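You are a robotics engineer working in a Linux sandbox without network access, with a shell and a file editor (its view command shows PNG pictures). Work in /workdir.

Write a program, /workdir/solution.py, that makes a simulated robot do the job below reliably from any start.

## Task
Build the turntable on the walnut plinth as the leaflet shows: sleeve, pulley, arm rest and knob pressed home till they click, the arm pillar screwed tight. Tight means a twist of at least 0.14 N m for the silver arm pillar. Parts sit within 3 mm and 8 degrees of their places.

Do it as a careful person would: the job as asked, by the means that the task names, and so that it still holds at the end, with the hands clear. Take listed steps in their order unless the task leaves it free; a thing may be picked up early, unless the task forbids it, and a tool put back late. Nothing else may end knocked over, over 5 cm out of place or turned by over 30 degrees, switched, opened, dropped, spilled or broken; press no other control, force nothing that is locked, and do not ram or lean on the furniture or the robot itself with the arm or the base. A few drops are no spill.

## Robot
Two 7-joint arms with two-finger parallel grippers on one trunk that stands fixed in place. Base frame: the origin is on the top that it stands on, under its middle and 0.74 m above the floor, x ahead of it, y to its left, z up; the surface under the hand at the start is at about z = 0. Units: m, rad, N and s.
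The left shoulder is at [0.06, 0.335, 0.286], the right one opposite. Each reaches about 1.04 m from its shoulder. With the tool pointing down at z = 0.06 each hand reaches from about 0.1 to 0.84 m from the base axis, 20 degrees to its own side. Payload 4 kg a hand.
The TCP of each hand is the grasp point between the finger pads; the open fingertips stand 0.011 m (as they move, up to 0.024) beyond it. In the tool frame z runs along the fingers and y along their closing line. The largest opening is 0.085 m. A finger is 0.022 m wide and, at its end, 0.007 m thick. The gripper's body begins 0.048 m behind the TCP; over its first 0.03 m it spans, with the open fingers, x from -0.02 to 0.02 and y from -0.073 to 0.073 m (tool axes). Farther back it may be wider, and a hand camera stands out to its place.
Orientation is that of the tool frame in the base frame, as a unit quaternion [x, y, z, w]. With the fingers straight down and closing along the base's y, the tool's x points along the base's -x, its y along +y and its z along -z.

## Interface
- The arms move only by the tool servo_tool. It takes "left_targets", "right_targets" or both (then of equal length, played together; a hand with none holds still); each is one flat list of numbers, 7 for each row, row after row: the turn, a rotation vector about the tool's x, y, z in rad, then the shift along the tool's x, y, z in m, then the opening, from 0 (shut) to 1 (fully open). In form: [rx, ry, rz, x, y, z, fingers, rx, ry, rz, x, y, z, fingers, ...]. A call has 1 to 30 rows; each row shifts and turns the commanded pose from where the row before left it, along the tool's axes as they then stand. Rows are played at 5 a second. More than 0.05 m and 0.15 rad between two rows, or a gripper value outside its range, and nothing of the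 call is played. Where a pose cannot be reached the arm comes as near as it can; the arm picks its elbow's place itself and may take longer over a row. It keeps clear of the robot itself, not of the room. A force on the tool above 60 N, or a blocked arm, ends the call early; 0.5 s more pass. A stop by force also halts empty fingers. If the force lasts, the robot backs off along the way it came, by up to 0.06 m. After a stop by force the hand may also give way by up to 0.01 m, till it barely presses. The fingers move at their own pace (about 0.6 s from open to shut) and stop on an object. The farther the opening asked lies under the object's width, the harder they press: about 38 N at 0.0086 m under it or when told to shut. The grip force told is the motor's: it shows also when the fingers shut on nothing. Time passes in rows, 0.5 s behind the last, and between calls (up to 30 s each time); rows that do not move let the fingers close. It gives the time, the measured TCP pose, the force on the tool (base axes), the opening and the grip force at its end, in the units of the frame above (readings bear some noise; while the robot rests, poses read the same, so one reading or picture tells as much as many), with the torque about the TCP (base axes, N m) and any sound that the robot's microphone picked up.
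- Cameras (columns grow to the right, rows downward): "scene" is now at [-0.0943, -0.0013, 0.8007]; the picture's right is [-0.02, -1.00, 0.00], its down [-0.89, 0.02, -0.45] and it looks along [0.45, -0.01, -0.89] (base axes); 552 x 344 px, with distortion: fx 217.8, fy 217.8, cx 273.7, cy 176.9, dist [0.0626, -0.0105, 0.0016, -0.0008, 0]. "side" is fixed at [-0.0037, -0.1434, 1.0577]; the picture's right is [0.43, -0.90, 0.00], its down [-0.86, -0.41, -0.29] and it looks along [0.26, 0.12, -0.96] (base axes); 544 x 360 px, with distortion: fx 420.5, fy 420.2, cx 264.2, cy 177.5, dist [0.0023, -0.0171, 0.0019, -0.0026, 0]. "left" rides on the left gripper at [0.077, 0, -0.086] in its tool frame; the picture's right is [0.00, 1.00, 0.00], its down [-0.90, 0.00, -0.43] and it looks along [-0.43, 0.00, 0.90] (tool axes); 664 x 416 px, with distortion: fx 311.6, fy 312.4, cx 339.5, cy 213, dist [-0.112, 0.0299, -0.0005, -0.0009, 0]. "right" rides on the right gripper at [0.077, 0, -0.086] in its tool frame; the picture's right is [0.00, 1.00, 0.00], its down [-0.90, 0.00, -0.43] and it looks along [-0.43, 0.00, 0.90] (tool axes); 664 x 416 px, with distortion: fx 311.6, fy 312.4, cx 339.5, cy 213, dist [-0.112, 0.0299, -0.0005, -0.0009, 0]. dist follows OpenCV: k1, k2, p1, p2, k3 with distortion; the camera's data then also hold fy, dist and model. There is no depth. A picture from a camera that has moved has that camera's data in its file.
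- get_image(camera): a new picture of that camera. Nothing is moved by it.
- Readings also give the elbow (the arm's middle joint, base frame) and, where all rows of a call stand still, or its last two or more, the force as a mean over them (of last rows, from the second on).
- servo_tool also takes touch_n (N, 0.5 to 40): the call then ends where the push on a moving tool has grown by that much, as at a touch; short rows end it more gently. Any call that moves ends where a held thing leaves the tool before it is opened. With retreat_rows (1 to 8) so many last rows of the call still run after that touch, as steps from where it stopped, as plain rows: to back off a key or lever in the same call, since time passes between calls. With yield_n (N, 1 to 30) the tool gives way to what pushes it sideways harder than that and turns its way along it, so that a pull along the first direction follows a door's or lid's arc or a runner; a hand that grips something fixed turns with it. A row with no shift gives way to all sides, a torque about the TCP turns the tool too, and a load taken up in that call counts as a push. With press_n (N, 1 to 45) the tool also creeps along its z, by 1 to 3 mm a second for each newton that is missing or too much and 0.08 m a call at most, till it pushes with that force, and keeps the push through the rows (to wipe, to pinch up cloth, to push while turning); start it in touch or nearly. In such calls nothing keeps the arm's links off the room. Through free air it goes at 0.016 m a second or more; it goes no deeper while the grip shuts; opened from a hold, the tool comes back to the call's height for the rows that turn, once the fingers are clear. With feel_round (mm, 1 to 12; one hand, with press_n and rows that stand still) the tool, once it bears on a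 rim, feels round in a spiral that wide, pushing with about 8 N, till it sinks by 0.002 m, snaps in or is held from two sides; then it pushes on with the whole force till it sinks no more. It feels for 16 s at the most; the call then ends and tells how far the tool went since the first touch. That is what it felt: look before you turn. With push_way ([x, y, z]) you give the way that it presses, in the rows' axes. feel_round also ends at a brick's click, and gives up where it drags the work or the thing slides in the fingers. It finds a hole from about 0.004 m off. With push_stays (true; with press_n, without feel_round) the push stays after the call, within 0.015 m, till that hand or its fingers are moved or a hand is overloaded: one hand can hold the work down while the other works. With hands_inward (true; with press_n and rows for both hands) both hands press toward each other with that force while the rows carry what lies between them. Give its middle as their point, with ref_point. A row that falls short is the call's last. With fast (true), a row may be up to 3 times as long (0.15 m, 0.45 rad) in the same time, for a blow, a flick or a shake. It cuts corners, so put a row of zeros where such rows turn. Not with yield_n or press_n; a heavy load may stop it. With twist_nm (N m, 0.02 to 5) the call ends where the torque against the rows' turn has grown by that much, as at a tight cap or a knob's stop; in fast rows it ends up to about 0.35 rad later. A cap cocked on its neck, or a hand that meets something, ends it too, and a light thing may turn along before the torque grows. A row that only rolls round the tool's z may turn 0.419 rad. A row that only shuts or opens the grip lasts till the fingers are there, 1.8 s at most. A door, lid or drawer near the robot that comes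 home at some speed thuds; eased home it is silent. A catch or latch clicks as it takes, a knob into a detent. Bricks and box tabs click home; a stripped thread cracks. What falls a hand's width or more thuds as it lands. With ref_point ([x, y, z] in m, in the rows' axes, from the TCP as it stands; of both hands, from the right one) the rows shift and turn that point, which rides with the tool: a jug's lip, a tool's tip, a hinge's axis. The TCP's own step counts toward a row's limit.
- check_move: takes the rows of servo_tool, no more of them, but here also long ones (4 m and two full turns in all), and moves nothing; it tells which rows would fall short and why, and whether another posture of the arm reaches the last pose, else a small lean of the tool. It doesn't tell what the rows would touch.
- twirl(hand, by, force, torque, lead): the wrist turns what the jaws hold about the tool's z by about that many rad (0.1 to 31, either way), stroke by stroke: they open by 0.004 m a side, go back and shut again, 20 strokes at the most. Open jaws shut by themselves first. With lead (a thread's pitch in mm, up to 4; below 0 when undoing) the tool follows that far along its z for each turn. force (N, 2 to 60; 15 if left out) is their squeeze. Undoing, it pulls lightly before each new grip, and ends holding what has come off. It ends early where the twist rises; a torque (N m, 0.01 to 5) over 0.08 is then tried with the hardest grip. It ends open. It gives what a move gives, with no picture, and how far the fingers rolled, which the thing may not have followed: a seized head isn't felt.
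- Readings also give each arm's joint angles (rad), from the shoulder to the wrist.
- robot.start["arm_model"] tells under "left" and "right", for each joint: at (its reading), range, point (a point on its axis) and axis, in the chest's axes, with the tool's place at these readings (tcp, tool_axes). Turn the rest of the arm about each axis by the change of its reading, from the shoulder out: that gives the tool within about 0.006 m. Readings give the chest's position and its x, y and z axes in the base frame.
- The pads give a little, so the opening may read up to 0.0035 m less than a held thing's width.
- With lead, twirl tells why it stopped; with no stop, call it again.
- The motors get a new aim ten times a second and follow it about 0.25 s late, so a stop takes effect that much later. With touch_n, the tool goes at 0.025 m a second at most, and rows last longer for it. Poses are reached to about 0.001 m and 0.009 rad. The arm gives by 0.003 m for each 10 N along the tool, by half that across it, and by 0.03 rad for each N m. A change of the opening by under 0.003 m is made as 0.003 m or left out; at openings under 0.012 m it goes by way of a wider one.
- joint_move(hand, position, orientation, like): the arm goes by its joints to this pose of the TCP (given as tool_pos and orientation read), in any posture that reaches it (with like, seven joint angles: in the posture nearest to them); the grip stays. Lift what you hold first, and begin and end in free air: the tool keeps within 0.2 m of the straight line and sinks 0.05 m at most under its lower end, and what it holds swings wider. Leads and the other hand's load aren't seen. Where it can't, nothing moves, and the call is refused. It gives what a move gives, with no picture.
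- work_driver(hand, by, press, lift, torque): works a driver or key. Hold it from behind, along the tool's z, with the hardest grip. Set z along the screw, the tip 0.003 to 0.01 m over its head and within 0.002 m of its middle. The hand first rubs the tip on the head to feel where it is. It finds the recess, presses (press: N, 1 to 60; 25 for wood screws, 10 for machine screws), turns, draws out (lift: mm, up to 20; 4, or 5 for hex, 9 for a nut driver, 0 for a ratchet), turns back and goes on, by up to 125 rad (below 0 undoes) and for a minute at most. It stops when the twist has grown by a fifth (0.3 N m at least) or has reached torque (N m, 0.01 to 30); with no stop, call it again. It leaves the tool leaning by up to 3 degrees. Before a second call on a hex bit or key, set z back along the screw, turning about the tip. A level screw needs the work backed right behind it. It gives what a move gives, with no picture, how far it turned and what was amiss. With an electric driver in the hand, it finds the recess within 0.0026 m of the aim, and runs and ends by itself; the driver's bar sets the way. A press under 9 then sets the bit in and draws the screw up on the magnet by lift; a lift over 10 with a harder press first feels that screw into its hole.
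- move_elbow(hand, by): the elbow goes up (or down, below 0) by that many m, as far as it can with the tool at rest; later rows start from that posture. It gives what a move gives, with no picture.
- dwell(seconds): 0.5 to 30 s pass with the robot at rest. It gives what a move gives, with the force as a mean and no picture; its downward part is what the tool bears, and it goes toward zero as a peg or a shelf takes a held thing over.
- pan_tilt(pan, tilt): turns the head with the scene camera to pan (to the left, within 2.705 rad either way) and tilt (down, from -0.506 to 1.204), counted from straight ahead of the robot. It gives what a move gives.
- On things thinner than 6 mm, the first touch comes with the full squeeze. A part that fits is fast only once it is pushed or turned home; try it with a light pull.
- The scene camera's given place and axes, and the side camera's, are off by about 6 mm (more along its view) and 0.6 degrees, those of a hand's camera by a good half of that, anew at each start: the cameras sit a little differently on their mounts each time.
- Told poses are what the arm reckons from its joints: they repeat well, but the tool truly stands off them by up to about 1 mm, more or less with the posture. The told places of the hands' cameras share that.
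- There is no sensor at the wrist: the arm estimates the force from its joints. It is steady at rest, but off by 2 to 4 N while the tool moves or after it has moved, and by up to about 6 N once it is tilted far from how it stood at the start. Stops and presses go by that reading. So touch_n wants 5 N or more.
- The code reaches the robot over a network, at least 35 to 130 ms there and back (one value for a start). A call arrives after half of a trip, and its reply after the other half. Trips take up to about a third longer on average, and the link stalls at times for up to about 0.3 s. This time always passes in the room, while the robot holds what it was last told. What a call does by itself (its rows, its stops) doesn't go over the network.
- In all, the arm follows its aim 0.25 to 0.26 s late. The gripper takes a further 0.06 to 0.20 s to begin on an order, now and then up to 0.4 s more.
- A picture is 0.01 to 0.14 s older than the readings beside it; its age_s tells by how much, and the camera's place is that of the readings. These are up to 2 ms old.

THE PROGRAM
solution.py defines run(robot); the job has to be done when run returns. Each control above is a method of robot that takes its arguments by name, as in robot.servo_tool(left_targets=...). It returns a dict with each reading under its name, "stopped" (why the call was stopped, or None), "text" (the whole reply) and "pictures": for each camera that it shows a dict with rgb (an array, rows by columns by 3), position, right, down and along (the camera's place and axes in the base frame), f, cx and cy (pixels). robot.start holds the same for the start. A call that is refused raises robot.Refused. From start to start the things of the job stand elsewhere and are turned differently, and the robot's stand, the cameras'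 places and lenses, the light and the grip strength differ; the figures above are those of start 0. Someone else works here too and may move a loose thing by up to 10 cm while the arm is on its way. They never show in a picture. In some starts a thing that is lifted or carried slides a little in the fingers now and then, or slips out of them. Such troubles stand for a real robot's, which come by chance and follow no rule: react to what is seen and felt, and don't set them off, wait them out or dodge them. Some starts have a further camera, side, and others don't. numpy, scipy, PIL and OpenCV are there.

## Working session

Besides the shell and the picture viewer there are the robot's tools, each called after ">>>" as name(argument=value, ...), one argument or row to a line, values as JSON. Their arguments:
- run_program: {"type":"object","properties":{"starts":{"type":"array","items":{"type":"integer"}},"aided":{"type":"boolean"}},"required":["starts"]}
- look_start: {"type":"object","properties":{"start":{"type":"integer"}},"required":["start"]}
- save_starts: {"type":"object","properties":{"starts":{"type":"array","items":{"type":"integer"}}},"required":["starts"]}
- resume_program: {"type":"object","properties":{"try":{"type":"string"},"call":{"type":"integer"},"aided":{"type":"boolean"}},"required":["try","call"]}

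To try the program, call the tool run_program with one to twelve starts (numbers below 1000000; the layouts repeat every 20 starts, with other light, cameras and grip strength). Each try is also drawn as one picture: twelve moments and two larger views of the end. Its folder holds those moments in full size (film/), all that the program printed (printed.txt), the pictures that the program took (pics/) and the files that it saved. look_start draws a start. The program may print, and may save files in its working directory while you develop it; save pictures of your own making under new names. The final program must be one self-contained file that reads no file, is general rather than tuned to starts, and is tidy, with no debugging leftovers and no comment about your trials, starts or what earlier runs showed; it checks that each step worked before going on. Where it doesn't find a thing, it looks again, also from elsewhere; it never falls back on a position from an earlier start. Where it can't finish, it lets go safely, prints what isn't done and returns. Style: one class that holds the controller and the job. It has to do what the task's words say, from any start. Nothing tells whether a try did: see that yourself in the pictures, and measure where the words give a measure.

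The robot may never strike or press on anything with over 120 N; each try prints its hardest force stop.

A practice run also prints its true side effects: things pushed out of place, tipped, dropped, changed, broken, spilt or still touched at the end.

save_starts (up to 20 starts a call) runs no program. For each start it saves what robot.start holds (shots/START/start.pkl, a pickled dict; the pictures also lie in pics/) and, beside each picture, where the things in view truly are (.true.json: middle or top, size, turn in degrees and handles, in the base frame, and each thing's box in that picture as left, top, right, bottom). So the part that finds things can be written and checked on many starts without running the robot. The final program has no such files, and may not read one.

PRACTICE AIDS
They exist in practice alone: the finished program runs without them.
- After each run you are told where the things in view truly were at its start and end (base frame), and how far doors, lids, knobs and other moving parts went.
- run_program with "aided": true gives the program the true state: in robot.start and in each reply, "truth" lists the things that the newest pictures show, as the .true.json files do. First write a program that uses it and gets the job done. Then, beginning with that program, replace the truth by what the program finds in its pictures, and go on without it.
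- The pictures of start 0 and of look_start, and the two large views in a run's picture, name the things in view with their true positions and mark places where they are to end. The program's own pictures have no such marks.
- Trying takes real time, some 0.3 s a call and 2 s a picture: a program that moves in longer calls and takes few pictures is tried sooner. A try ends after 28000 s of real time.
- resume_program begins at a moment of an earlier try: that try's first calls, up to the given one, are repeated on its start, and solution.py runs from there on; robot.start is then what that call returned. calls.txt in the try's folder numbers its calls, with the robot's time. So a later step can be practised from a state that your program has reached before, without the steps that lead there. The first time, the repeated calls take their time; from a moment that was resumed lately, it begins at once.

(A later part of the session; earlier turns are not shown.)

```bash
cd /workdir; cat src/c_move.py src/d_see.py
```

```text
class TurntableBuilder:
    """Drives both arms and does the job."""

    def __init__(self, robot):
        self.robot = robot
        self.state = dict(robot.start)
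        self.arms = {hand: self.arm_facts(robot.start["arm_model"][hand]) for hand in HANDS}
        self.aim = {hand: self.pose(hand) for hand in HANDS}
        self.jaws = {hand: OPEN for hand in HANDS}
        self.load = {hand: None for hand in HANDS}
        self.lens = {hand: self.lens_of(robot.start["pictures"][hand]) for hand in HANDS}
        self.mount = {hand: CAMERA_MOUNT for hand in HANDS}
        self.calibrated, self.parked = set(), set()
        self.plinth = self.board = self.leaflet = None
        self.clutter = []
        self.where, self.last_seen = {}, {}
        self.fitted = []
        self.sounds, self.tight = "", False

    # ------------------------------------------------------------ readings and plain moves

    def call(self, control, **arguments):
        reply = getattr(self.robot, control)(**arguments)
        self.state.update(reply)
        self.sounds += " ".join(line for line in reply["text"].splitlines() if line.startswith("heard"))
        return reply

    def pose(self, hand):
        return frame(Rotation.from_quat(self.state[hand + "_orientation"]).as_matrix(),
                     self.state[hand + "_tool_pos"])

    def joints(self, hand):
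        return np.array(self.state[hand + "_joint angles"])

    def opening(self, hand):
        return float(self.state[hand + "_grip_width"])

    def rows(self, hand, poses, step=np.inf, spin=np.inf):
        """The servo's rows that lead from the present aim through the poses."""
        rows, last = [], self.aim[hand]
        for pose in poses:
            length, angle = apart(last, pose)
            count = int(max(1, np.ceil(length / step), np.ceil(angle / spin)))
            stops = [between(last, pose, k / count) for k in range(count + 1)]
            for one, two in zip(stops, stops[1:]):
                move = inverse(one) @ two
                rows.append([*turn_vector(move[:3, :3]), *move[:3, 3], self.jaws[hand] / OPEN])
            last = pose
        return np.array(rows)

    def glide(self, hand, poses, step=0.045, spin=0.14, **options):
        """Move through the poses; tells why the move was cut short, if it was."""
        rows = self.rows(hand, poses, step, spin)
        for chunk in np.array_split(rows, int(np.ceil(len(rows) / 30))):
            reply = self.call("servo_tool", **{hand + "_targets": chunk.ravel().tolist()}, **options)
            if reply["stopped"]:
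                self.aim[hand] = self.pose(hand)
                if "left the tool" in reply["stopped"] and self.load[hand]:
                    raise Setback(f"the {self.load[hand].name} slipped out of the fingers")
                return reply["stopped"]
        length, angle = apart(self.pose(hand), poses[-1])
        self.aim[hand] = poses[-1] if length < 0.006 and angle < 0.05 and "press_n" not in options else self.pose(hand)
        return None

    def go(self, hand, poses, **options):
        """Move through free air, and make sure of having arrived."""
        stopped = self.glide(hand, poses, **options)
        length, angle = apart(self.pose(hand), poses[-1])
        if stopped or length > 0.006 or angle > 0.05:
            raise Setback(f"the {hand} hand did not get there ({stopped or 'out of reach'})")

    def steady(self, hand, pose):
        """Go to a pose near by, and take out what the servo leaves of the way."""
        self.go(hand, [pose])
        for _ in range(2):
            here = self.pose(hand)
            miss = np.r_[pose[:3, 3] - here[:3, 3], turn_vector(pose[:3, :3] @ here[:3, :3].T)]
            if np.linalg.norm(miss * (1, 1, 0.5, 0.04, 0.04, 0.04)) > 0.0005:
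                self.go(hand, [nudged(self.aim[hand], 0.8 * miss)])

    def shift(self, hand, by, **options):
        """Move the aim by so much, whether or not the tool follows; tells why the move was cut short."""
        return self.glide(hand, [shifted(self.aim[hand], by)], **options)

    def lower(self, hand, by, force):
        """Move straight down that far, or till the push has grown by the force; tells whether it touched."""
        return bool(self.shift(hand, -by * EZ, step=0.003, touch_n=force))

    def set_jaws(self, hand, opening):
        self.jaws[hand] = float(np.clip(opening, 0, OPEN))
        self.glide(hand, [self.aim[hand]] * 2)

    # ------------------------------------------------------------ kinematics

    def arm_facts(self, told):
        arm = SimpleNamespace(at=np.array(told["at"]), limit=np.array(told["range"]),
                              point=np.array(told["point"]) + self.state["chest position"], axis=unit(told["axis"]),
                              tool=frame(Rotation.from_matrix(np.array(told["tool_axes"]).T).as_matrix(),
                                         np.array(told["tcp"]) + self.state["chest position"]))
        points, axes, tool = (a[0] for a in self.forward(arm, np.zeros((1, 7))))
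        arm.sign = np.sign(axes[:, 1] + axes[:, 2])
        arm.shoulder = np.r_[points[0, :2], points[1, 2]]
        arm.upper, arm.fore = points[3, 2] - points[1, 2], points[5, 2] - points[3, 2]
        arm.offset, arm.hand = points[6, 1] - points[0, 1], tool[2, 3] - points[5, 2]
        arm.upright = tool[:3, :3]
        return arm

    @staticmethod
    def forward(arm, postures):
        """The joints' places and axes and the tool's pose for an array of postures."""
        moved = np.tile(np.eye(4), (len(postures), 1, 1))
        points, axes = [], []
        for j in range(7):
            points.append(moved[:, :3, :3] @ arm.point[j] + moved[:, :3, 3])
            axes.append(moved[:, :3, :3] @ arm.axis[j])
            step = np.tile(np.eye(4), (len(postures), 1, 1))
            step[:, :3, :3] = Rotation.from_rotvec((postures[:, j, None] - arm.at[j]) * arm.axis[j]).as_matrix()
            step[:, :3, 3] = arm.point[j] - step[:, :3, :3] @ arm.point[j]
            moved = moved @ step
        return np.stack(points, 1), np.stack(axes, 1), moved @ arm.tool

    def postures(self, hand, poses):
        """Elbow-up joint angles for the poses, and how far they keep from the joints' ends."""
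        arm = self.arms[hand]
        wrist = poses[:, :3, 3] - arm.hand * poses[:, :3, 2] - arm.shoulder
        radius = np.sqrt(np.maximum(wrist[:, 0] ** 2 + wrist[:, 1] ** 2 - arm.offset ** 2, 1e-6))
        azimuth = np.arctan2(wrist[:, 1], wrist[:, 0]) - np.arctan2(arm.offset, radius)
        span = radius ** 2 + wrist[:, 2] ** 2
        elbow = np.arccos(np.clip((span - arm.upper ** 2 - arm.fore ** 2) / (2 * arm.upper * arm.fore), -1, 1))
        shoulder = (np.arctan2(radius, wrist[:, 2])
                    - np.arctan2(arm.fore * np.sin(elbow), arm.upper + arm.fore * np.cos(elbow)))
        forearm = Rotation.from_euler("ZY", np.c_[azimuth, shoulder + elbow]).as_matrix()
        rest = forearm.transpose(0, 2, 1) @ poses[:, :3, :3] @ arm.upright.T
        angles = arm.sign * np.c_[azimuth, shoulder, 0 * azimuth, elbow, np.arctan2(rest[:, 1, 2], rest[:, 0, 2]),
                                  np.arccos(np.clip(rest[:, 2, 2], -1, 1)), np.arctan2(rest[:, 2, 1], -rest[:, 2, 0])]
        room = np.minimum(angles - arm.limit[:, 0], arm.limit[:, 1] - angles)
        # Keep off the stretched elbow, the straight wrist and the wrist's turn, which wanders with the elbow.
        room = np.c_[room[:, :4], room[:, 4] - 0.8, room[:, 5], 0.4 * room[:, 6], elbow - 0.3, abs(angles[:, 5]) - 0.1]
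        return angles, room.min(1)

    def arm_spheres(self, hand, postures):
        """Spheres along the upper arm and the forearm, with their radii."""
        points = self.forward(self.arms[hand], postures)[0]
        links = [(1, 3, k) for k in (0.25, 0.5, 0.75, 1)] + [(3, 5, k) for k in (0.2, 0.4, 0.6, 0.8)]
        return (np.stack([points[:, a] + k * (points[:, b] - points[:, a]) for a, b, k in links], 1),
                np.array([0.055, 0.05, 0.055, 0.07, 0.055, 0.05, 0.05, 0.055]))

    def column(self, hand):
        x, y = self.arms[hand].shoulder[:2] / MM
        return [cylinder(98, 0, 220, x, y), cylinder(130, 220, 340, x, y)]

    def arm_solids(self, hand):
        """The arm as it now stands, for the other arm to keep clear of."""
        points = self.forward(self.arms[hand], self.joints(hand)[None])[0][0] / MM
        tool = self.pose(hand)
        return ([rod(120, points[1], points[3]), rod(115, points[3], points[5]),
                 rod(130, points[3] - 60 * EZ, points[3] + 60 * EZ)]
                + placed([cylinder(100, -360, -130), block((-55, 100), (-76, 76), (-175, 25))], tool))

    @staticmethod
    def other(hand):
        return HANDS[hand == HANDS[0]]

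    # ------------------------------------------------------------ keeping clear

    def obstacles(self, without=()):
        """The solids on and round the table, less the named parts."""
        solids = [block((-2000, 2000), (-2000, 2000), (-100, 0))] + self.clutter
        solids += placed(PLINTH.solids + [block((-100, 100), (-140, 140), (0, 25))], self.plinth)
        solids += placed(BOARD.solids + SURROUNDINGS, self.board)
        solids += placed(LEAFLET.solids + LEAFLET_STAND, self.leaflet)
        for name, pose in self.where.items():
            if name not in without:
                solids += placed(PARTS[name].solids, pose)
        return solids

    def room_for(self, hand, poses, spheres, solids, other_arm=True):
        """For each pose: the gap of the hand's spheres to the robot or of the arm to anything, and the joints' room."""
        angles, room = self.postures(hand, poses)
        links, radii = self.arm_spheres(hand, angles)
        robot = MAST + self.column(self.other(hand)) + (self.arm_solids(self.other(hand)) if other_arm else [])
        gap = np.minimum(clearance(robot + self.column(hand), carry_all(poses, spheres[:, :3]), spheres[:, 3], 0.04).min(1),
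                         clearance(robot + solids, links, radii, 0.04).min(1))
        return gap, room

    def moving_spheres(self, hand):
        spheres = hand_spheres(self.opening(hand) if self.load[hand] else self.jaws[hand])
        if self.load[hand]:
            held = body_spheres(PARTS[self.load[hand].name])
            spheres = np.vstack([spheres, np.c_[carry(self.load[hand].pose, held[:, :3]), held[:, 3]]])
        return spheres

    def sweep(self, hand, start, end):
        """Poses along the even turn of all joints from one pose to the other."""
        arm = self.arms[hand]
        ends = self.postures(hand, np.array([start, end]))[0]
        if apart(start, self.aim[hand])[1] < 0.1:
            ends[0, 6] += 2 * np.pi * np.round((self.joints(hand)[6] - ends[0, 6]) / (2 * np.pi))
        fine = self.forward(arm, np.linspace(*ends, 60))[2]
        effort = np.cumsum([0] + [max(length / 0.04, angle / 0.13) for length, angle in map(apart, fine, fine[1:])])
        count = int(np.ceil(effort[-1] + 1e-6))
        shares = np.interp(np.linspace(0, effort[-1], count + 1), effort, np.linspace(0, 1, 60)) if count > 1 else (0, 1)
        poses = self.forward(arm, ends[0] + np.outer(shares, ends[1] - ends[0]))[2]
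        first, last = inverse(poses[0]) @ start, inverse(poses[-1]) @ end
        return [pose @ between(first, last, share) for pose, share in zip(poses, shares)]

    def drawn_in(self, hand, pose, farthest, share=1.0):
        """The pose brought toward the arm's base, till its wrist is no farther from the shoulder than that."""
        wrist = pose[:3, 3] - self.arms[hand].hand * pose[:3, 2] - self.arms[hand].shoulder
        allowed = np.sqrt(max(farthest ** 2 - wrist[2] ** 2, 0.27 ** 2))
        return shifted(pose, -share * unit(wrist * (1, 1, 0)) * max(0, np.hypot(*wrist[:2]) - allowed))

    def route(self, hand, goal):
        """The lowest clear way to the goal: up, across and down."""
        start = self.aim[hand]
        spheres, solids = self.moving_spheres(hand), self.obstacles()
        for height, draw_in in [(h, 0) for h in (0, 0.09, 0.12, 0.16, 0.2, 0.26, 0.33)] + [(0.2, 1), (0.33, 1)]:
            path = self.sweep(hand, *(self.drawn_in(hand, shifted(pose, EZ * (height - pose[2, 3])), 0.72)
                                      if height > pose[2, 3] else pose for pose in (start, goal)))
            path = [self.drawn_in(hand, pose, 0, draw_in * min(1, 3 * min(k, len(path) - 1 - k) / len(path)))
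                    for k, pose in enumerate(path)]
            poses = np.array([start, goal] + path + [between(start, path[0], 0.5), between(goal, path[-1], 0.5)])
            gap = self.room_for(hand, poses, spheres, solids)[0]
            gaps = clearance(solids, carry_all(poses, spheres[:, :3]), spheres[:, 3]).min(1)
            if (gaps[2:-2].min() > min(0.02, gaps[:2].max() - 0.002) and gaps[-2:].min() > min(0.005, gaps[:2].min()) - 0.002
                    and gap[2:].min() > min(0.02, gap[:2].min() - 0.002)):
                return [pose for pose in path if min(sum(apart(pose, start)), sum(apart(pose, goal))) > 1e-4] + [goal]
        return None

    def shortfall(self, hand, poses):
        """What the robot has against this way, or None."""
        kept = sorted(set(np.linspace(0, len(poses) - 1, min(len(poses), 24)).astype(int)) | {max(0, len(poses) - 2)})
        try:
            reply = self.robot.check_move(**{hand + "_targets": self.rows(hand, [poses[k] for k in kept]).ravel().tolist()})
        except self.robot.Refused:
            return None
        return reply["text"] if "would fall short" in reply["text"] else None

    def unwind(self, hand):
        """Turn the shoulder back if the servo has let it wander; tells whether it did."""
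        here = self.aim[hand]
        high = shifted(here, EZ * max(0, 0.24 - here[2, 3]))
        (like,), (room,) = self.postures(hand, high[None])
        if np.abs(self.joints(hand) - like)[:3].max() < 0.5 or room < 0:
            return False
        self.glide(hand, [high])
        try:
            self.call("joint_move", hand=hand, position=high[:3, 3].tolist(), like=like.tolist(),
                      orientation=Rotation.from_matrix(high[:3, :3]).as_quat().tolist())
        except self.robot.Refused:
            return False
        self.aim[hand] = high if apart(self.pose(hand), high)[0] < 0.003 else self.pose(hand)
        return True

    def travel(self, hand, goal, onward=()):
        """Go to the goal if it, and the poses after it, can be reached; tells whether the hand went."""
        self.aim[hand] = self.pose(hand)
        if np.abs(self.joints(hand)[[0, 2]]).max() > 2.3:
            self.unwind(hand)
        for may_unwind in (True, False):
            path = self.route(hand, goal)
            if path is None:
                break
            if not self.shortfall(hand, path + list(onward)):
                self.parked.discard(hand)
                self.go(hand, path)
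                return True
            if not (may_unwind and self.unwind(hand)):
< truncated lines 271-281 >
...         self.parked.add(hand)
                return

    # ------------------------------------------------------------ looking

    @staticmethod
    def lens_of(picture):
        return SimpleNamespace(fx=picture["f"], fy=picture.get("fy", picture["f"]), cx=picture["cx"], cy=picture["cy"],
                               dist=np.array(picture.get("dist", np.zeros(5))), size=picture["rgb"].shape[1::-1])

    def look(self, hand):
        picture = self.call("get_image", camera=hand)["pictures"][hand]
        image = cv2.GaussianBlur(picture["rgb"].astype(np.float32), (0, 0), 0.7)
        field = edge_field(image)
        return SimpleNamespace(hand=hand, tool=self.pose(hand), opening=self.opening(hand), lens=self.lens[hand],
                               image=image, field=field, materials=materials(image, field))

    def camera(self, view):
        return view.tool @ self.mount[view.hand]

    def seen_edges(self, view, camera, thing, pose, screens=()):
        """The edges of a thing that show in a view, in the thing's frame."""
        eye = carry(inverse(pose), camera[:3, 3])
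        edges = outline(thing, eye)
        local = carry(inverse(camera) @ pose, edges[:, :3])
        edges = edges[(local[:, 2] > 0.04) & in_picture(view.lens, project(view.lens, local))]
        edges = edges[~hidden(thing.solids, edges[:, :3], eye)]
        screens = placed(finger_solids(view.opening), view.tool) + list(screens)
        return edges[~hidden(screens, carry(pose, edges[:, :3]), camera[:3, 3])]

    def fit_edges(self, arrange, count, reaches, screens=()):
        """Fit `count` unknowns, each in units of its uncertainty, to the edges in the pictures.

        arrange(x) lists (view, camera pose, thing, thing's pose); the result is x and the share of edges found."""
        x, found = np.zeros(count), 0.0
        for reach in reaches:
            probes = [arrange(x + 0.01 * step) for step in np.eye(count)]
            slopes, offsets, contrasts = [], [], []
            for k, (view, camera, thing, pose) in enumerate(arrange(x)):
                edges = self.seen_edges(view, camera, thing, pose, screens)
                if len(edges) < 5:
                    continue
                pixels, normals = edge_pixels(view.lens, inverse(camera) @ pose, edges)
                moved = [project(view.lens, carry(inverse(p[k][1]) @ p[k][3], edges[:, :3])) for p in probes]
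                slopes.append(((np.array(moved) - pixels) * normals).sum(-1).T / 0.01)
                offset, contrast = find_edges(view.image, pixels, normals, reach)
                offsets.append(offset)
                contrasts.append(contrast)
            if not slopes:
                return x, 0.0
            slope, offset, contrast = np.vstack(slopes), np.concatenate(offsets), np.concatenate(contrasts)
            step = np.zeros(count)
            for tolerance in (1.0, 0.4, 0.25, 0.25, 0.25):
                miss = offset - slope @ step
                weight = contrast ** 2 / (contrast ** 2 + 64) / (1 + (miss / (tolerance * reach)) ** 2)
                step = np.linalg.solve(slope.T @ (slope * weight[:, None]) + np.eye(count),
                                       slope.T @ (weight * offset) - x)
            x = x + step
            found = float(np.mean((np.abs(offset - slope @ step) < 0.8) & (contrast > 4)))
        return x, found

    def refine(self, thing, pose, views, spread, reaches, screens=()):
        """Fit a thing's pose; spread gives the uncertainty of its six freedoms (or a matrix of them)."""
        spread = np.diag(spread) if np.ndim(spread) == 1 else spread
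        spread = spread[:, np.abs(spread).sum(0) > 0]
        x, found = self.fit_edges(lambda x: [(v, self.camera(v), thing, nudged(pose, spread @ x)) for v in views],
                                  spread.shape[1], reaches, screens)
        return nudged(pose, spread @ x), found

    def vantages(self, hand, target, distances, leans=(-0.3, 0, 0.25), pitches=(-0.25, 0)):
        """Clear poses from which the hand's camera has the target in sight, with the effort to get there."""
        poses = []
        for azimuth, lean, far, pitch in product(np.arange(24) * np.pi / 12, leans, distances, pitches):
            camera = frame(tool_turn(azimuth, lean)) @ self.mount[hand]
            eye = target - far * camera[:3, :3] @ (0, np.sin(pitch), np.cos(pitch))
            poses.append(frame(tool_turn(azimuth, lean), eye - camera[:3, 3]))
        poses, effort = self.reachable(hand, np.array(poses))
        screens = self.tall_things(hand)
        clear = np.array([not hidden(screens, target + 0.02 * np.array([EX, -EX, EY, -EY]) + 0.012 * EZ,
                                     (pose @ self.mount[hand])[:3, 3]).any() for pose in poses], bool)
        return poses[clear], effort[clear]

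    def tall_things(self, hand):
        return (MAST + self.column(hand) + self.column(self.other(hand)) + self.arm_solids(self.other(hand))
                + placed(LEAFLET.solids, self.leaflet) + self.clutter)

    def reachable(self, hand, poses):
        spheres, solids = self.moving_spheres(hand), self.obstacles()
        gap, room = self.room_for(hand, poses, spheres, solids)
        poses = poses[(gap > 0.025) & (room > 0.1)]
        if len(poses):
            poses = poses[clearance(solids, carry_all(poses, spheres[:, :3]), spheres[:, 3]).min(1) > 0.02]
        return poses, self.effort(hand, poses)

    def effort(self, hand, poses):
        """The largest turn of a joint on the way to each pose."""
        if not len(poses):
            return np.zeros(0)
        angles = self.postures(hand, np.concatenate([self.aim[hand][None], poses]))[0]
        angles[0, 6] = self.joints(hand)[6]
        return np.abs((angles[1:] - angles[0]) * (1.5, 1.5, 1, 1.5, 1, 1, 1)).max(1)

    def look_from(self, hand, poses, costs):
        """A picture from the cheapest of the poses that the arm gets to, or None."""
        for k in np.argsort(costs)[:6]:
            if self.travel(hand, poses[k]):
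                return self.look(hand)
        return None

    # ------------------------------------------------------------ the plinth and the cameras

    def glimpse_plinth(self, picture):
        """The plinth's rough pose and how well it stands out: the red-brown oblong in a picture from afar."""
        cell = 0.004
        grid = np.stack(np.meshgrid(np.arange(-0.1, 0.9, cell), np.arange(-0.9, 0.9, cell), PLINTH_TOP * MM,
                                    indexing="ij"), -1)[:, :, 0]
        camera = frame(np.c_[picture["right"], picture["down"], picture["along"]], picture["position"])
        lens = self.lens_of(picture)
        pixels = project(lens, carry(inverse(camera), grid))
        rgb = sample(picture["rgb"].astype(np.float32), pixels) + 8
        red = np.log(rgb[..., 0] / rgb[..., 1])
        red = np.clip(red - np.median(red), 0.1, 0.5) * in_picture(lens, pixels, 0)
        along, across = np.abs(np.mgrid[-50:51, -50:51] * cell)
        best = (-np.inf, None)
        for yaw in np.radians(np.arange(-40, 41, 2)):
            spin = cv2.getRotationMatrix2D((50, 50), np.degrees(yaw), 1)
            inside, border = (cv2.warpAffine(((along < 0.105 + m) & (across < 0.145 + m)).astype(np.float32), spin,
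                                             (101, 101)) for m in (0, 0.02))
            border -= inside
            score = cv2.filter2D(red.astype(np.float32), -1, inside / inside.sum() - border / border.sum())
            at = np.unravel_index(score.argmax(), score.shape)
            if score[at] > best[0]:
                best = (score[at], frame(turn(yaw * EZ), grid[at] * (1, 1, 0)))
        return best

    def find_plinth(self):
        score, pose = self.glimpse_plinth(self.robot.start["pictures"]["scene"])
        for pan in (0, -0.6, 0.6):
            if score > 0.12:
                break
            self.call("pan_tilt", pan=pan, tilt=1.0)
            score, pose = self.glimpse_plinth(self.call("get_image", camera="scene")["pictures"]["scene"])
        if score <= 0.12:
            raise Setback("the plinth is not to be seen")
        self.plinth = self.board = pose
        self.leaflet = pose @ frame(None, (0.14, 0, 0))

    def adjust(self, hand, views, thing, reaches):
        """Fit the camera's mount, and for the first camera the plinth's pose; tells the share of edges found."""
        views = [v for v in views if len(self.seen_edges(v, self.camera(v), thing, self.plinth)) > 60]
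        first = not self.calibrated - {hand}
        mount, plinth = self.mount[hand], self.plinth
        spread = np.r_[[0.003] * 3, [0.007] * 3, np.array([0.01, 0.01, 0, 0, 0, 0.03]) * (1 if first else 0.05),
                       [0.0003] * 3 * len(views)]

        def arrange(x):
            step = x * spread
            return [(view, shifted(view.tool, slack) @ mount @ nudged(np.eye(4), step[:6]), thing,
                     nudged(plinth, step[6:12])) for view, slack in zip(views, step[12:].reshape(-1, 3))]

        x, found = self.fit_edges(arrange, len(spread), reaches)
        self.mount[hand] = mount @ nudged(np.eye(4), (x * spread)[:6])
        if first:
            self.plinth = self.board = nudged(plinth, (x * spread)[6:12])
        return found

    def calibrate(self, hand):
        """Find how the hand's camera sits on its mount, from views of the plinth from several sides."""
        toward = unit((self.arms[hand].shoulder - self.plinth[:3, 3]) * (1, 1, 0))
        views = []
        for far, lean, aside in ((0.3, -0.2, 0), (0.22, 0, 0.06), (0.3, 0, 0), (0.22, -0.3, -0.06)):
            target = carry(self.plinth, (-0.01, aside, PLINTH_TOP * MM)) + 0.04 * toward
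            poses, effort = self.vantages(hand, target, (far, far + 0.05), (lean, lean - 0.15, lean + 0.15), (-0.15,))
            likeness = sum(np.exp(3 * (poses[:, :3, 0] @ v.tool[:3, 0] - 1)) for v in views)
            view = self.look_from(hand, poses, 0.15 * effort + likeness)
            views += [view] if view else []
        if not self.calibrated:
            self.place_plinth(views)
        self.adjust(hand, views, DECK, (12, 12, 12, 8, 8, 8, 5, 4))
        if len(views) < 2 or self.adjust(hand, views, PLINTH, (3, 2, 2, 2)) < 0.45:
            self.mount[hand] = CAMERA_MOUNT
            raise Setback(f"the {hand} camera does not make out the plinth")
        self.calibrated.add(hand)
        return views

    def best_outline(self, views, shade, poses, inside, outside):
        """The pose at which the pictures' shade falls off most from the inside points to the outside ones."""
        score = np.zeros(len(poses))
        for view in views:
            within, without = (project(view.lens, carry_all(inverse(self.camera(view)) @ poses, points))
                               for points in (inside, outside))
            image = shade(view.image + 10)
            contrast = np.clip(sample(image, within) - sample(image, without), -0.3, 0.3)
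            score += (contrast * in_picture(view.lens, within)).sum(1)
        return poses[score.argmax()]

    def place_plinth(self, views):
        """Place the plinth by its red-brown top."""
        corners = np.array([(1, 1), (1, -1), (-1, -1), (-1, 1), (1, 1)])
        inside, outside = (np.vstack([stroke((*a, PLINTH_TOP), (*b, PLINTH_TOP), 2 * size.max() / 12)[:, :3]
                                      for a, b in zip(corners * size, corners[1:] * size)])
                           for size in (np.array([99, 139]), np.array([111, 151])))
        shifts = np.arange(-0.033, 0.034, 0.003)
        poses = np.array([self.plinth @ frame(turn(yaw * EZ), (x, y, 0))
                          for x, y, yaw in product(shifts, shifts, np.radians(np.arange(-6, 6.1, 1)))])
        self.plinth = self.best_outline(views, lambda rgb: np.log(rgb[..., 0] / rgb[..., 1]), poses, inside, outside)

    def place_leaflet(self, views):
        """Place the leaflet by its white border."""
        rim = np.vstack([stroke((-2, -210, 4), (-2, 210, 4), 14)] + [stroke((-2, y, 5), (-2, y, 200), 14) for y in (-210, 210)])
        inward = 0.003 * np.where(rim[:, 2:3] > 0.005, -np.sign(rim[:, 1:2]) * EY, EZ)
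        inside, outside = ((rim[:, :3] + side * inward) @ turn(LEAFLET_LEAN * EY).T for side in (1, -1))
        poses = np.array([self.board @ frame(turn(yaw * EZ), (x, y, 0)) for x, y, yaw in product(
            np.arange(0.125, 0.215, 0.003), np.arange(-0.06, 0.061, 0.003), np.radians(np.arange(-8, 8.1, 0.8)))])
        self.leaflet = self.best_outline(views, lambda rgb: np.log(rgb.min(-1)), poses, inside, outside)

    # ------------------------------------------------------------ looking over the table

    def patch(self, xs, ys, spacing=0.03):
        """Points on the table, by their extents about the board."""
        return carry(self.board, [(x, y, 0.01) for x in np.arange(xs[0], xs[1] + 1e-6, spacing)
                                  for y in np.arange(ys[0], ys[1] + 1e-6, spacing)])

    def in_sight(self, hand, tool, points):
        """Which of the points a picture from this pose shows well."""
        camera, lens = tool @ self.mount[hand], self.lens[hand]
        local = carry(inverse(camera), points)
        ray = camera[:3, 3] - points
        good = (in_picture(lens, project(lens, local), 25) & (local[:, 2] > 0)
                & (np.linalg.norm(ray, axis=1) < 0.45) & (unit(ray)[:, 2] > 0.68))
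        screens = self.tall_things(hand) + placed(DECK.solids, self.plinth) + placed(finger_solids(OPEN), tool)
        good[good] = ~hidden(screens, points[good], camera[:3, 3], 0.004)
        return good

    def survey(self, hand, points, views=(), most=9):
        """Pictures that, with those at hand, show each of the points twice."""
        self.set_jaws(hand, OPEN)
        spots = {tuple(np.round(p[:2] / 0.09) * 0.09) for p in points}
        poses = np.array([frame(tool_turn(azimuth, lean), (x, y, height)) for (x, y), azimuth, (lean, height) in
                          product(spots, np.arange(8) * np.pi / 4 + 0.3, ((-0.3, 0.21), (0, 0.24)))])
        poses, _ = self.reachable(hand, poses)
        if not len(poses):
            return []
        shows = np.array([self.in_sight(hand, pose, points) for pose in poses])
        wanted = np.full(len(points), 2.0) - sum(self.in_sight(v.hand, v.tool, points) for v in views)
        chosen = []
        while len(chosen) < most:
            gain = shows @ np.maximum(wanted, 0) ** 2
            for pose in chosen:
                gain[np.linalg.norm((poses @ self.mount[hand] - pose @ self.mount[hand])[:, :3, 3], axis=1) < 0.08] = 0
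            if gain.max() < 6:
                break
            chosen.append(poses[gain.argmax()])
            wanted = wanted - shows[gain.argmax()]
        taken = []
        while chosen:
            pose = chosen.pop(int(self.effort(hand, np.array(chosen)).argmin()))
            if self.travel(hand, pose):
                taken.append(self.look(hand))
        return taken
```

```bash
cd /workdir; cat src/e_find.py src/f_plan.py
```

```text
    # ------------------------------------------------------------ telling how a small part lies

    def ground(self, points):
        """The height of the table, the board or the plinth under each point."""
        x, y = np.abs(carry(inverse(self.board), points) - BOARD.solids[0].pose[:3, 3]).T[:2]
        u, v = np.abs(carry(inverse(self.plinth), points)).T[:2]
        board, deck = BOARD.solids[0].half - MM, DECK.solids[0].half - MM
        return np.select([(u < deck[0]) & (v < deck[1]), (x < board[0]) & (y < board[1])], [PLINTH_TOP, BOARD_TOP]).T * MM

    def window(self, view, material, centre, cell, half):
        """A view's edges and material round a point, square on to the line of sight, in cells of that size."""
        camera = self.camera(view)
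        far = np.linalg.norm(centre - camera[:3, 3])
        sight = swing(EZ, (centre - camera[:3, 3]) / far)
        fine = int(np.clip(np.ceil(cell * view.lens.fx / far), 1, 5))
        size = (2 * half + 1) * fine
        grid = (np.mgrid[:size, :size][::-1].transpose(1, 2, 0) - (size - 1) / 2) * cell / fine
        pixels = project(view.lens, carry(inverse(camera), centre + grid @ sight[:, :2].T))
        layers = np.dstack([edge_field(sample(view.image, pixels)), sample(view.materials[material], pixels) - 0.45])
        layers = cv2.GaussianBlur((layers * in_picture(view.lens, pixels)[..., None]).astype(np.float32), (0, 0), 0.6 * fine)
        return cv2.resize(layers, (2 * half + 1,) * 2, interpolation=cv2.INTER_AREA), sight, far

    def guesses(self, name, centre, views, radius, axes, cell, count):
        """The likeliest poses of a small part, with one of these axes and its middle within that radius of a point."""
        part = PARTS[name]
        slack, half = int(np.ceil(radius / cell)), int(1.25 * part.radius / cell) + 1
        shifts = np.mgrid[-slack:slack + 1, -slack:slack + 1, -slack:slack + 1].reshape(3, -1).T
        shifts = shifts[np.linalg.norm(shifts, axis=1) <= slack + 0.5]
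        score = np.zeros((len(axes), len(shifts)), np.float32)
        for view in views:
            layers, sight, far = self.window(view, part.material, centre, cell, half + slack)
            windows = np.ascontiguousarray(sliding_window_view(layers, (2 * slack + 1,) * 2, (0, 1)))
            columns, rows = (np.clip(np.round(shifts @ sight[:, :2]).astype(int), -slack, slack) + slack).T
            for k, axis in enumerate(axes @ sight):
                edges, area = aspect(name, 3 * round(np.degrees(np.arccos(np.clip(-axis[2], -1, 1))) / 3))
                rotation = facing(axis, -EZ)
                points, along = np.vstack([edges[:, :3], area]) @ rotation.T, edges[:, 3:] @ rotation[:2].T
                u, v = np.clip(np.round(points[:, :2] * far / (far + points[:, 2:]) / cell).astype(int) + half, 0, 2 * half).T
                length = np.hypot(*along.T)
                weights = np.zeros((len(points), 3), np.float32)
                weights[:len(edges), :2] = -doubled(along) / (length[:, None] + 1e-6) / np.sqrt(length.sum())
                weights[len(edges):, 2] = 0.2 / np.sqrt(len(area))
                score[k] += np.tensordot(weights, windows[v, u], 2)[rows, columns] / len(views)
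        depth = np.min([(z * MM - part.middle[2]) * axes[:, 2] - diameter * MM / 2 * np.hypot(*axes.T[:2])
                        for diameter, *ends in part.sections for z in ends], 0)
        ground = self.ground(centre + part.radius * np.array([0 * EZ, EX, -EX, EY, -EY]))
        bottom = centre[2] + shifts[:, 2] * cell + depth[:, None]
        score -= 2 * ramp(ground.min() - bottom, cell, 3 * cell) + 0.5 * ramp(bottom - ground.max(), 2 * cell, 4 * cell)
        poses = []
        while len(poses) < count:
            k, at = np.unravel_index(score.argmax(), score.shape)
            rotation = swing(EZ, axes[k])
            poses.append(frame(rotation, centre + shifts[at] * cell - rotation @ part.middle))
            score[np.ix_(axes @ axes[k] > np.cos(4.5 * cell / part.radius),
                         np.linalg.norm(shifts - shifts[at], axis=1) < 3.2)] = -np.inf
        return poses

    def edge_match(self, thing, pose, views, screens=()):
        """How well the pictures bear out each visible edge point of a thing, from 0 to 1."""
        matches = [np.zeros(0)]
        for view in views:
            camera = self.camera(view)
            edges = self.seen_edges(view, camera, thing, pose, screens)
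            if len(edges):
                pixels, normals = edge_pixels(view.lens, inverse(camera) @ pose, edges)
                offset, contrast = find_edges(view.image, pixels, normals, 2)
                agreement = (sample(view.field, pixels) * doubled(normals)).sum(-1)
                matches.append(np.maximum(agreement, 0) * np.exp(-(offset / 0.9) ** 2) * (contrast > 0))
        return np.concatenate(matches)

    def likeness(self, name, pose, views, screens=()):
        """How much the pictures look like the part in this pose: about 1 for a clear match, 0 for none."""
        part, matches = PARTS[name], self.edge_match(PARTS[name], pose, views, screens)
        if name not in SMALL_PARTS:
            return float((matches.mean() - 0.15) / 0.4) if len(matches) >= 40 else 0.0
        middle, shares = carry(pose, part.middle), [np.zeros(0)]
        for view in views:
            camera = self.camera(view)
            toward = unit(camera[:3, 3] - middle)
            area = aspect(name, 3 * round(np.degrees(angle_between(toward, pose[:3, 2])) / 3))[1]
            area = middle + area @ facing(pose[:3, 2], toward).T
            pixels = project(view.lens, carry(inverse(camera), area))
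            seen = in_picture(view.lens, pixels) & ~hidden(screens, area + 0.5 * part.radius * toward, camera[:3, 3])
            shares.append(sample(view.materials[part.material], pixels[seen]))
        shares = np.concatenate(shares)
        if len(matches) < 20 or len(shares) < 20:
            return 0.0
        return float((matches.mean() - 0.15) / 0.4 * (0.3 + 0.7 * ramp(shares.mean(), 0.1, 0.7)))

    def supported(self, name, pose):
        """Whether a small part could rest in this pose, with its middle over what it touches."""
        points, middle = carry(pose, skin(name)), carry(pose, PARTS[name].middle)
        near = [s for s in self.obstacles([name]) if distance([s], middle) < PARTS[name].radius + 0.003]
        touching = points[(distance(near, points) < 0.0015) | (distance(self.clutter, points) < 0.015)]
        reach = (touching - middle) @ np.array([heading(k * np.pi / 6) for k in range(12)]).T
        return len(touching) > 0 and reach.max(0).min() > -0.003

    def credit(self, name, pose, views, screens=()):
        """A small part's likeness, less what speaks against a pose that is sunk in the ground or floats over it."""
        points = carry(pose, PARTS[name].edges[:, :3])
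        sunk = (self.ground(points) - points[:, 2]).max()
        return (self.likeness(name, pose, views, screens) * (1 if self.supported(name, pose) else 0.75)
                - 0.6 * ramp(sunk, 0.002, 0.009) - 0.2 * ramp(-sunk, 0.003, 0.009))

    def freedoms(self, name, pose, shift, tip):
        """A part's freedoms, as steps of its pose: shifts, tips about its middle and, if it tells, its spin."""
        part = PARTS[name]
        turns = pose[:3, :3] * (tip, tip, 2 * tip * part.keyed)
        return np.block([[shift * np.eye(3), np.cross(pose[:3, :3] @ part.middle, turns.T).T], [np.zeros((3, 3)), turns]])

    def fit_pose(self, name, pose, views, screens, spread):
        """Fit a small part's pose from a rough one, and its spin about its axis if that tells."""
        part = PARTS[name]
        pose = self.refine(part, pose, views, spread, (4, 3, 2, 2), screens)[0]
        if part.keyed:
            pose = max((pose @ frame(turn(k * np.pi / 10 * EZ)) for k in range(10)),
                       key=lambda p: (self.edge_match(part, p, views, screens) - 0.2).sum())
            pose = self.refine(part, pose, views, spread, (3, 2, 2), screens)[0]
        return pose

    def settle(self, name, pose, views, screens=()):
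        """A small part's pose, fitted freely, and its credit."""
        pose = self.fit_pose(name, pose, views, screens, self.freedoms(name, pose, 0.002, 0.1))
        return pose, self.credit(name, pose, views, screens)

    def lay_flat(self, name, pose, views, screens=()):
        """The nearest pose in which a small part rests on a flat top, fitted, and its credit, which counts for more."""
        part = PARTS[name]
        tilt = angle_between(pose[:3, 2], EZ)
        tilts = np.r_[part.tilts, np.pi - part.tilts] if part.reversible else part.tilts
        resting = tilts[np.abs(tilts - tilt).argmin()]
        rotation = turn((resting - tilt) * unit(np.cross(EZ, pose[:3, 2]) + 1e-9 * EX)) @ pose[:3, :3]
        flat = frame(rotation, carry(pose, part.middle) - rotation @ part.middle)
        points = carry(flat, skin(name))
        gap = (self.ground(points) - points[:, 2]).max()
        if abs(resting - tilt) > 0.35 or abs(gap) > 0.007:
            return pose, -1.0
        spread = np.diag([0.002, 0.002, 0, 0, 0, 0.1 * (0 < resting < np.pi)])
        spread[:3, 5] = np.cross(rotation @ part.middle, spread[3:, 5])
        spread[3:, 2] = 0.2 * part.keyed * flat[:3, 2]
        flat = self.fit_pose(name, shifted(flat, gap * EZ), views, screens, spread)
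        return flat, 1.2 * self.credit(name, flat, views, screens)

    def bore_shows(self, name, pose, views, screens):
        """How much darker the middle of a part's foot is than that of its top, as far as the views show these."""
        diameter, low, high = PARTS[name].sections[0]
        signs = []
        for view, (z, side) in product(views, ((low, -1), (high, 1))):
            inner, outer = (carry(pose, ring(d, z, count=12)[:, :3]) for d in (2.5, 0.6 * diameter))
            slant = side * pose[:3, 2] @ unit(self.camera(view)[:3, 3] - inner[0])
            (inner, _), (outer, seen) = (self.shows(view, points, screens) for points in (inner, outer))
            if slant > 0.4 and seen.all():
                inner, outer = (np.median(sample(view.image, pixels).sum(-1)) + 10 for pixels in (inner, outer))
                signs.append(-side * slant * np.clip(1 - inner / outer - 0.13, -0.13, 0.2))
        return sum(signs)

    def recognise(self, name, centre, views, radius, screens=()):
        """The best pose of a small part near a point, and its likeness."""
        part = PARTS[name]
        axes = directions(220)
        poses = self.guesses(name, centre, views, radius, axes[axes[:, 2] > (-0.05 if part.reversible else -2)],
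                             part.radius / 13, 4)
        if part.radius > 0.025:
            axes = directions(2400)
            axes = axes[np.abs(axes @ np.array([pose[:3, 2] for pose in poses[:2]]).T).max(1) > 0.955]
            poses += self.guesses(name, carry(poses[0], part.middle), views, 0.01, axes, 0.0012, 8)
        fits = sorted((self.settle(name, pose, views, screens) for pose in poses), key=lambda fit: -fit[1])[:2]
        if not part.reversible:
            flip = frame(turn(np.pi * EX), 2 * part.middle)
            fits += [self.settle(name, pose @ flip, views, screens) for pose, _ in fits]
        pose, credit = max(fits + [self.lay_flat(name, pose, views, screens) for pose, _ in fits], key=lambda fit: fit[1])
        return self.right_way_up(name, pose, views, screens), credit

    def right_way_up(self, name, pose, views, screens):
        """The knob's ends differ only in the bore: turn its pose over if that shows at its top."""
        if name == "knob" and self.bore_shows(name, pose, views, screens) < 0:
            return pose @ frame(turn(np.pi * EX), 2 * PARTS[name].middle)
        return pose

    # ------------------------------------------------------------ finding the parts

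    def screens(self, without=()):
        """What may hide a part."""
        solids = MAST + self.column("left") + self.column("right") + placed(PLINTH.solids, self.plinth)
        solids += placed(LEAFLET.solids, self.leaflet) + placed(BOARD.solids[1:4], self.board)
        for name, pose in self.where.items():
            if name not in without:
                solids += placed(PARTS[name].solids if name != "platter" else [cylinder(180, 0, 9)], pose)
        return solids

    def shows(self, view, points, screens, border=6):
        """The pixels of the points in a view, and whether it shows them."""
        camera = self.camera(view)
        local = carry(inverse(camera), points)
        pixels = project(view.lens, local)
        seen = in_picture(view.lens, pixels, border) & (local[:, 2] > 0.05) & (np.linalg.norm(local, axis=1) < 0.55)
        seen[seen] = ~hidden(placed(finger_solids(view.opening), view.tool) + screens, points[seen], camera[:3, 3], 0.001)
        return pixels, seen

    def best_views(self, views, point, screens, most=4):
        """The few views that show a point from nearest by and from the most different sides."""
        around = point + 0.012 * np.array([EX, -EX, EY, -EY]) + 0.008 * EZ
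        views = [view for view in views if self.shows(view, around, screens)[1].sum() >= 3]
        rays, chosen = np.array([self.camera(view)[:3, 3] - point for view in views]), []
        while len(chosen) < min(most, len(views)):
            cost = np.linalg.norm(rays, axis=1) + 0.1 * sum(np.exp(12 * (unit(rays) @ unit(rays[k]) - 1)) for k in chosen)
            cost[chosen] = np.inf
            chosen.append(int(cost.argmin()))
        return [views[k] for k in chosen]

    def feet(self):
        """A grid of points on the table and what stands on it."""
        xs, ys = np.arange(-0.40, 0.37, GRID), np.arange(-0.67, 0.67, GRID)
        feet = carry(self.board, np.stack(np.meshgrid(xs, ys, 0, indexing="ij"), -1).reshape(-1, 3))
        return np.c_[feet[:, :2], self.ground(feet)].reshape(len(xs), len(ys), 3)

    def chart(self, views, heights):
        """A grid over the table at these heights, and how much each node looks like each material in the views."""
        feet = self.feet()
        shape, feet = (len(heights), *feet.shape[:2]), feet.reshape(-1, 3)
        nodes = feet + np.multiply.outer(heights, EZ)[:, None]
        names, screens = list(views[0].materials), self.screens(self.where)
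        count, total, squares = np.zeros(len(feet)), *np.zeros((2, len(names), len(heights), len(feet)), np.float32)
        for view in views:
            seen = self.shows(view, feet + 0.012 * EZ, screens)[1]
            pixels = project(view.lens, carry(inverse(self.camera(view)), nodes[:, seen]))
            values = np.array([sample(view.materials[name], pixels) for name in names])
            count[seen] += 1
            total[..., seen] += values
            squares[..., seen] += values ** 2
        mean = total / np.maximum(count, 1)
        sure = (mean - 0.6 * np.sqrt(np.maximum(squares / np.maximum(count, 1) - mean ** 2, 0))) * (count >= 2)
        return nodes.reshape(*shape, 3), dict(zip(names, np.maximum(sure, 0).astype(np.float32).reshape(-1, *shape)))

    def spots(self, name, nodes, chart, count):
        """The places where the chart shows a blob of a part's material and size, with their strengths."""
        part = PARTS[name]
        width = max(s[0] for s in part.sections) * MM / GRID
        blobs = np.array([cv2.GaussianBlur(level, (0, 0), 0.25 * width) - 0.8 * cv2.GaussianBlur(level, (0, 0), 0.5 * width + 3)
                          for level in chart[part.material]])
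        rows, columns = np.nonzero(blobs.max(0) > 0.05)
        points, strength = nodes[blobs.argmax(0)[rows, columns], rows, columns], blobs.max(0)[rows, columns]
        strength *= ramp(distance(self.screens([name]), points), 0.001, 0.008)
        strength *= 0.4 + 0.6 * ramp(distance(self.clutter, points), -0.006, 0.006)
        strength *= distance(self.clutter, points) > -0.012
        spots = []
        while len(spots) < count and strength.max(initial=0) > 0:
            spots.append((points[strength.argmax()], strength.max()))
            strength[np.linalg.norm((points - spots[-1][0])[:, :2], axis=1) < 0.6 * part.radius + 0.006] = 0
        return spots

    def find_cloth(self, views):
        """Stand cylinders over the garment on the table: the space that every view shows as part of it."""
        masks = []
        for view in views:
            yellow = cv2.morphologyEx((view.materials["yellow"] > 0.5).astype(np.uint8), cv2.MORPH_OPEN, np.ones((5, 5)))
            mask = np.zeros(yellow.shape, np.float32)
            for contour in cv2.findContours(yellow, cv2.RETR_EXTERNAL, cv2.CHAIN_APPROX_SIMPLE)[0]:
                cv2.drawContours(mask, [contour], 0, 1, cv2.FILLED)
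            masks.append(np.maximum(mask, view.materials["rubber"] * cv2.dilate(mask, np.ones((31, 31)))))
        feet = self.feet()
        screens, self.clutter, below = self.screens(self.where), [], True
        for height in np.arange(0.01, 0.1, 0.02):
            nodes = (feet + height * EZ).reshape(-1, 3)
            inside, outside = np.zeros((2, len(nodes)))
            for view, mask in zip(views, masks):
                pixels, seen = self.shows(view, nodes, screens)
                inside[seen] += sample(mask, pixels[seen]) > 0.5
                outside[seen] += sample(mask, pixels[seen]) <= 0.5
            full = ((inside > 0) & (outside <= 0.2 * inside)).reshape(feet.shape[:2]) & below
            depth = cv2.distanceTransform(cv2.morphologyEx(full.astype(np.uint8), cv2.MORPH_CLOSE, np.ones((3, 3))), cv2.DIST_L2, 5)
            if below is True:
                labels = cv2.connectedComponents((depth > 2.5).astype(np.uint8))[1]
                depth *= np.isin(labels, labels[depth > 7.5]) & (labels > 0)
            left, below = depth > 2.5, np.zeros_like(full)
            for _ in range(8):
                at = np.unravel_index((depth * left).argmax(), depth.shape)
                if not left[at]:
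                    break
                self.clutter.append(cylinder(2 * depth[at] * GRID / MM, 0, height / MM + 10, *feet[at][:2] / MM))
                gap = np.linalg.norm(feet - feet[at], axis=-1) / GRID
                left &= gap + 0.6 * depth > depth[at] + 1
                below |= gap < depth[at]

    # ------------------------------------------------------------ planning a carry

    def seat(self, name):
        """The pose in which a part is home."""
        if name == "counterweight" and "tonearm" in self.fitted:
            return self.where["tonearm"] @ frame(None, STEPS[name].seat - STEPS["tonearm"].seat)
        return self.plinth @ frame(None, STEPS[name].seat)

    def margin(self, name, tools, width, play):
        """How many times over (up to three) the hand has the room that it needs, with this play round the part."""
        shut = hand_spheres(width)
        spheres = np.vstack([hand_spheres(width + play), shut[shut[:, 2] == shut[:, 2].max()]])
        needed = 0.001 + 0.06 * (fingertip(width) - spheres[:, 2])
        gaps = clearance(self.obstacles([name]), carry_all(tools, spheres[:, :3]), spheres[:, 3], 3 * needed)
        return (gaps / needed).min(1)

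    def grips(self, name, pose, ways=None):
        """For each hand, hold and spin about its axis: the tool's pose at a part, and how well the hand fits there."""
        ways = ways or holds(name)
        spins = np.array([pose @ frame(turn(spin * EZ)) for spin in ways.spins])
        tools = (spins[None] @ ways.tools[:, None]).reshape(-1, 4, 4)
        widths, merit = np.repeat(ways.widths, len(spins)), np.full((2, len(tools)), -np.inf)
        floor = self.ground(carry(pose, PARTS[name].edges[:, :3])).min()
        for width in np.unique(widths):
            spheres = hand_spheres(width)
            able = np.nonzero((widths == width) & (tools[:, 2, 2] < -0.3) & (np.abs(tools[:, 2, 1]) < 0.45))[0]
            heights = tools[able, 2, :3] @ spheres[:, :3].T + tools[able, 2, 3:] - spheres[:, 3]
            able = able[heights.min(1) > floor + 0.001]
            if not len(able):
                continue
            fit = np.full(len(tools), -np.inf)
            tight = self.margin(name, tools[able], width, 0.004)
            able, tight = able[tight > 1], tight[tight > 1]
            if not len(able):
                continue
            fit[able] = (0.3 * self.margin(name, tools[able], width, 0.011).clip(-2, 2) - 0.8 / tight
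                         - 2 * np.abs(tools[able, 2, 1]) - 0.7 * np.arccos(-tools[able, 2, 2].clip(-1, 1)))
            for k, hand in enumerate(HANDS):
                gap, room = self.room_for(hand, tools[able], spheres[spheres[:, 3] > 0.006], self.obstacles([name]), False)
                room = np.minimum(room, self.postures(hand, frame(None, 0.06 * EZ) @ tools[able])[1])
                merit[k, able] = np.where((gap > 0.012) & (room > 0.06),
                                          fit[able] - 0.15 / room.clip(0.06, 0.4) - 0.02 / gap.clip(0.012, 1), -np.inf)
        shape = (len(ways.tools), len(spins))
        return SimpleNamespace(ways=ways, pose=pose, tools=tools.reshape(*shape, 4, 4), merit=merit.reshape(2, *shape))

    def takings(self, name, pose):
        """The grips on a part as it lies; one that is alike at both ends counts either way up."""
        part = PARTS[name]
        return [self.grips(name, p) for p in [pose, pose @ frame(turn(np.pi * EX), 2 * part.middle)][:1 + part.reversible]]

    def carries(self, starts, end, count=1, straight=False):
        """The best ways to carry a part from the grips at one pose to those at another.

        straight: the tool's z has to run along the part's axis."""
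        ways, plans = end.ways, []
        for start, (k, hand) in product(starts, enumerate(HANDS)):
            able = np.nonzero(np.isfinite(start.merit[k].max(1) + end.merit[k].max(1))
                              & (np.abs(ways.leans) < (0.01 if straight else 4)))[0]
            if not len(able):
                continue
            wrists = [self.postures(hand, g.tools[able].reshape(-1, 4, 4))[0][:, 6].reshape(len(able), -1) for g in (start, end)]
            merit = (ways.merits[able, None, None] + start.merit[k, able, :, None] + end.merit[k, able, None, :]
                     - 0.04 * np.abs(wrists[0][:, :, None] - wrists[1][:, None, :])
                     - 0.4 * (hand in self.parked) - 0.4 * (hand not in self.calibrated))
            for _ in range(count):
                h, i, j = np.unravel_index(merit.argmax(), merit.shape)
                if np.isfinite(merit[h, i, j]):
                    pick, drop = start.tools[able[h], i], end.tools[able[h], j]
                    plans.append(SimpleNamespace(hand=hand, merit=merit[h, i, j], width=ways.widths[able[h]], start=start.pose,
                                                 pick=pick, drop=drop, end=drop @ inverse(pick) @ start.pose))
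                    alike = np.abs(ways.leans[able] - ways.leans[able[h]]) < 0.2
                    near = [np.cos(ways.spins - ways.spins[n]) > 0.8 for n in (i, j)]
                    merit -= 0.4 * alike[:, None, None] * (1.0 * near[0][:, None] + near[1])
                    merit[h, i, j] = -np.inf
        return sorted(plans, key=lambda plan: -plan.merit)

    def free_spots(self, name, count):
        """Flat places with room all round, where a part may be put down for a new grip."""
        feet = self.feet()[::3, ::3].reshape(-1, 3)
        around = (PARTS[name].radius + 0.012) * np.array([heading(k * np.pi / 4) for k in range(8)])
        feet = feet[np.ptp(self.ground(feet[:, None] + around), axis=1) == 0]
        standing = [s for s in self.obstacles([name]) + MAST if not (s.half[:2] > 0.09).all()]
        gaps = np.min([distance(standing, feet + z * EZ) - 0.5 * z for z in (0.008, 0.03, 0.07)], 0) - PARTS[name].radius
        gaps = np.minimum(gaps, np.where(feet[:, 2] < 0.03, distance(placed(DECK.solids, self.plinth), feet + 0.03 * EZ), 1) - 0.04)
        reach = [np.abs(np.linalg.norm((feet - self.arms[hand].shoulder)[:, :2], axis=1) - 0.47) for hand in HANDS]
        merit = np.minimum(gaps, 0.05) - 0.1 * np.max(reach, 0) - 0.2 * np.min(reach, 0)
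        spots = []
        while len(spots) < count:
            spots.append(feet[merit.argmax()])
            merit[np.linalg.norm(feet - spots[-1], axis=1) < 0.1] = -np.inf
        return spots

    def stops(self, name, count):
        """Poses in which a part may be put down: for each free spot, each way that it rests and each heading."""
        part = PARTS[name]
        for spot, tilt in product(self.free_spots(name, count), part.tilts[1:] if name == "hub" else part.tilts):
            for yaw in np.arange(8 if 0 < tilt < np.pi or part.keyed else 1) * np.pi / 4:
                rotation = turn(yaw * EZ) @ turn(tilt * EY)
                pose = frame(rotation, spot - rotation @ part.middle)
                yield shifted(pose, (spot[2] - lowest(part, pose)) * EZ)

    def detours(self, name, starts, goal, straight):
        """Ways to put a part down elsewhere or otherwise, from where it is best carried on to its goal."""
        plans = []
        for pose in self.stops(name, 2):
            stop = self.grips(name, pose)
            first = self.carries(starts, stop, 2)
            onward = first and self.carries([stop], goal, straight=straight)
            for plan in first:
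                plan.merit += onward[0].merit if onward else -10 - angle_between(pose[:3, 2], EZ)
            plans += first
        return sorted(plans, key=lambda plan: -plan.merit)

    def drops(self, hand, ends):
        """The tool's poses that bring the held part, as it sits in the fingers, to one of the ends; the best first."""
        load, options = self.load[hand], []
        ways = hold_set([(inverse(load.pose), load.width, 0, 0)], PARTS[load.name].spins)
        for end in ends:
            grips = self.grips(load.name, end, ways)
            merit = grips.merit[HANDS.index(hand), 0] - 0.1 * self.effort(hand, grips.tools[0])
            options += [option for option in zip(merit, grips.tools[0]) if np.isfinite(option[0])]
        return [tool for _, tool in sorted(options, key=lambda option: -option[0])]
```

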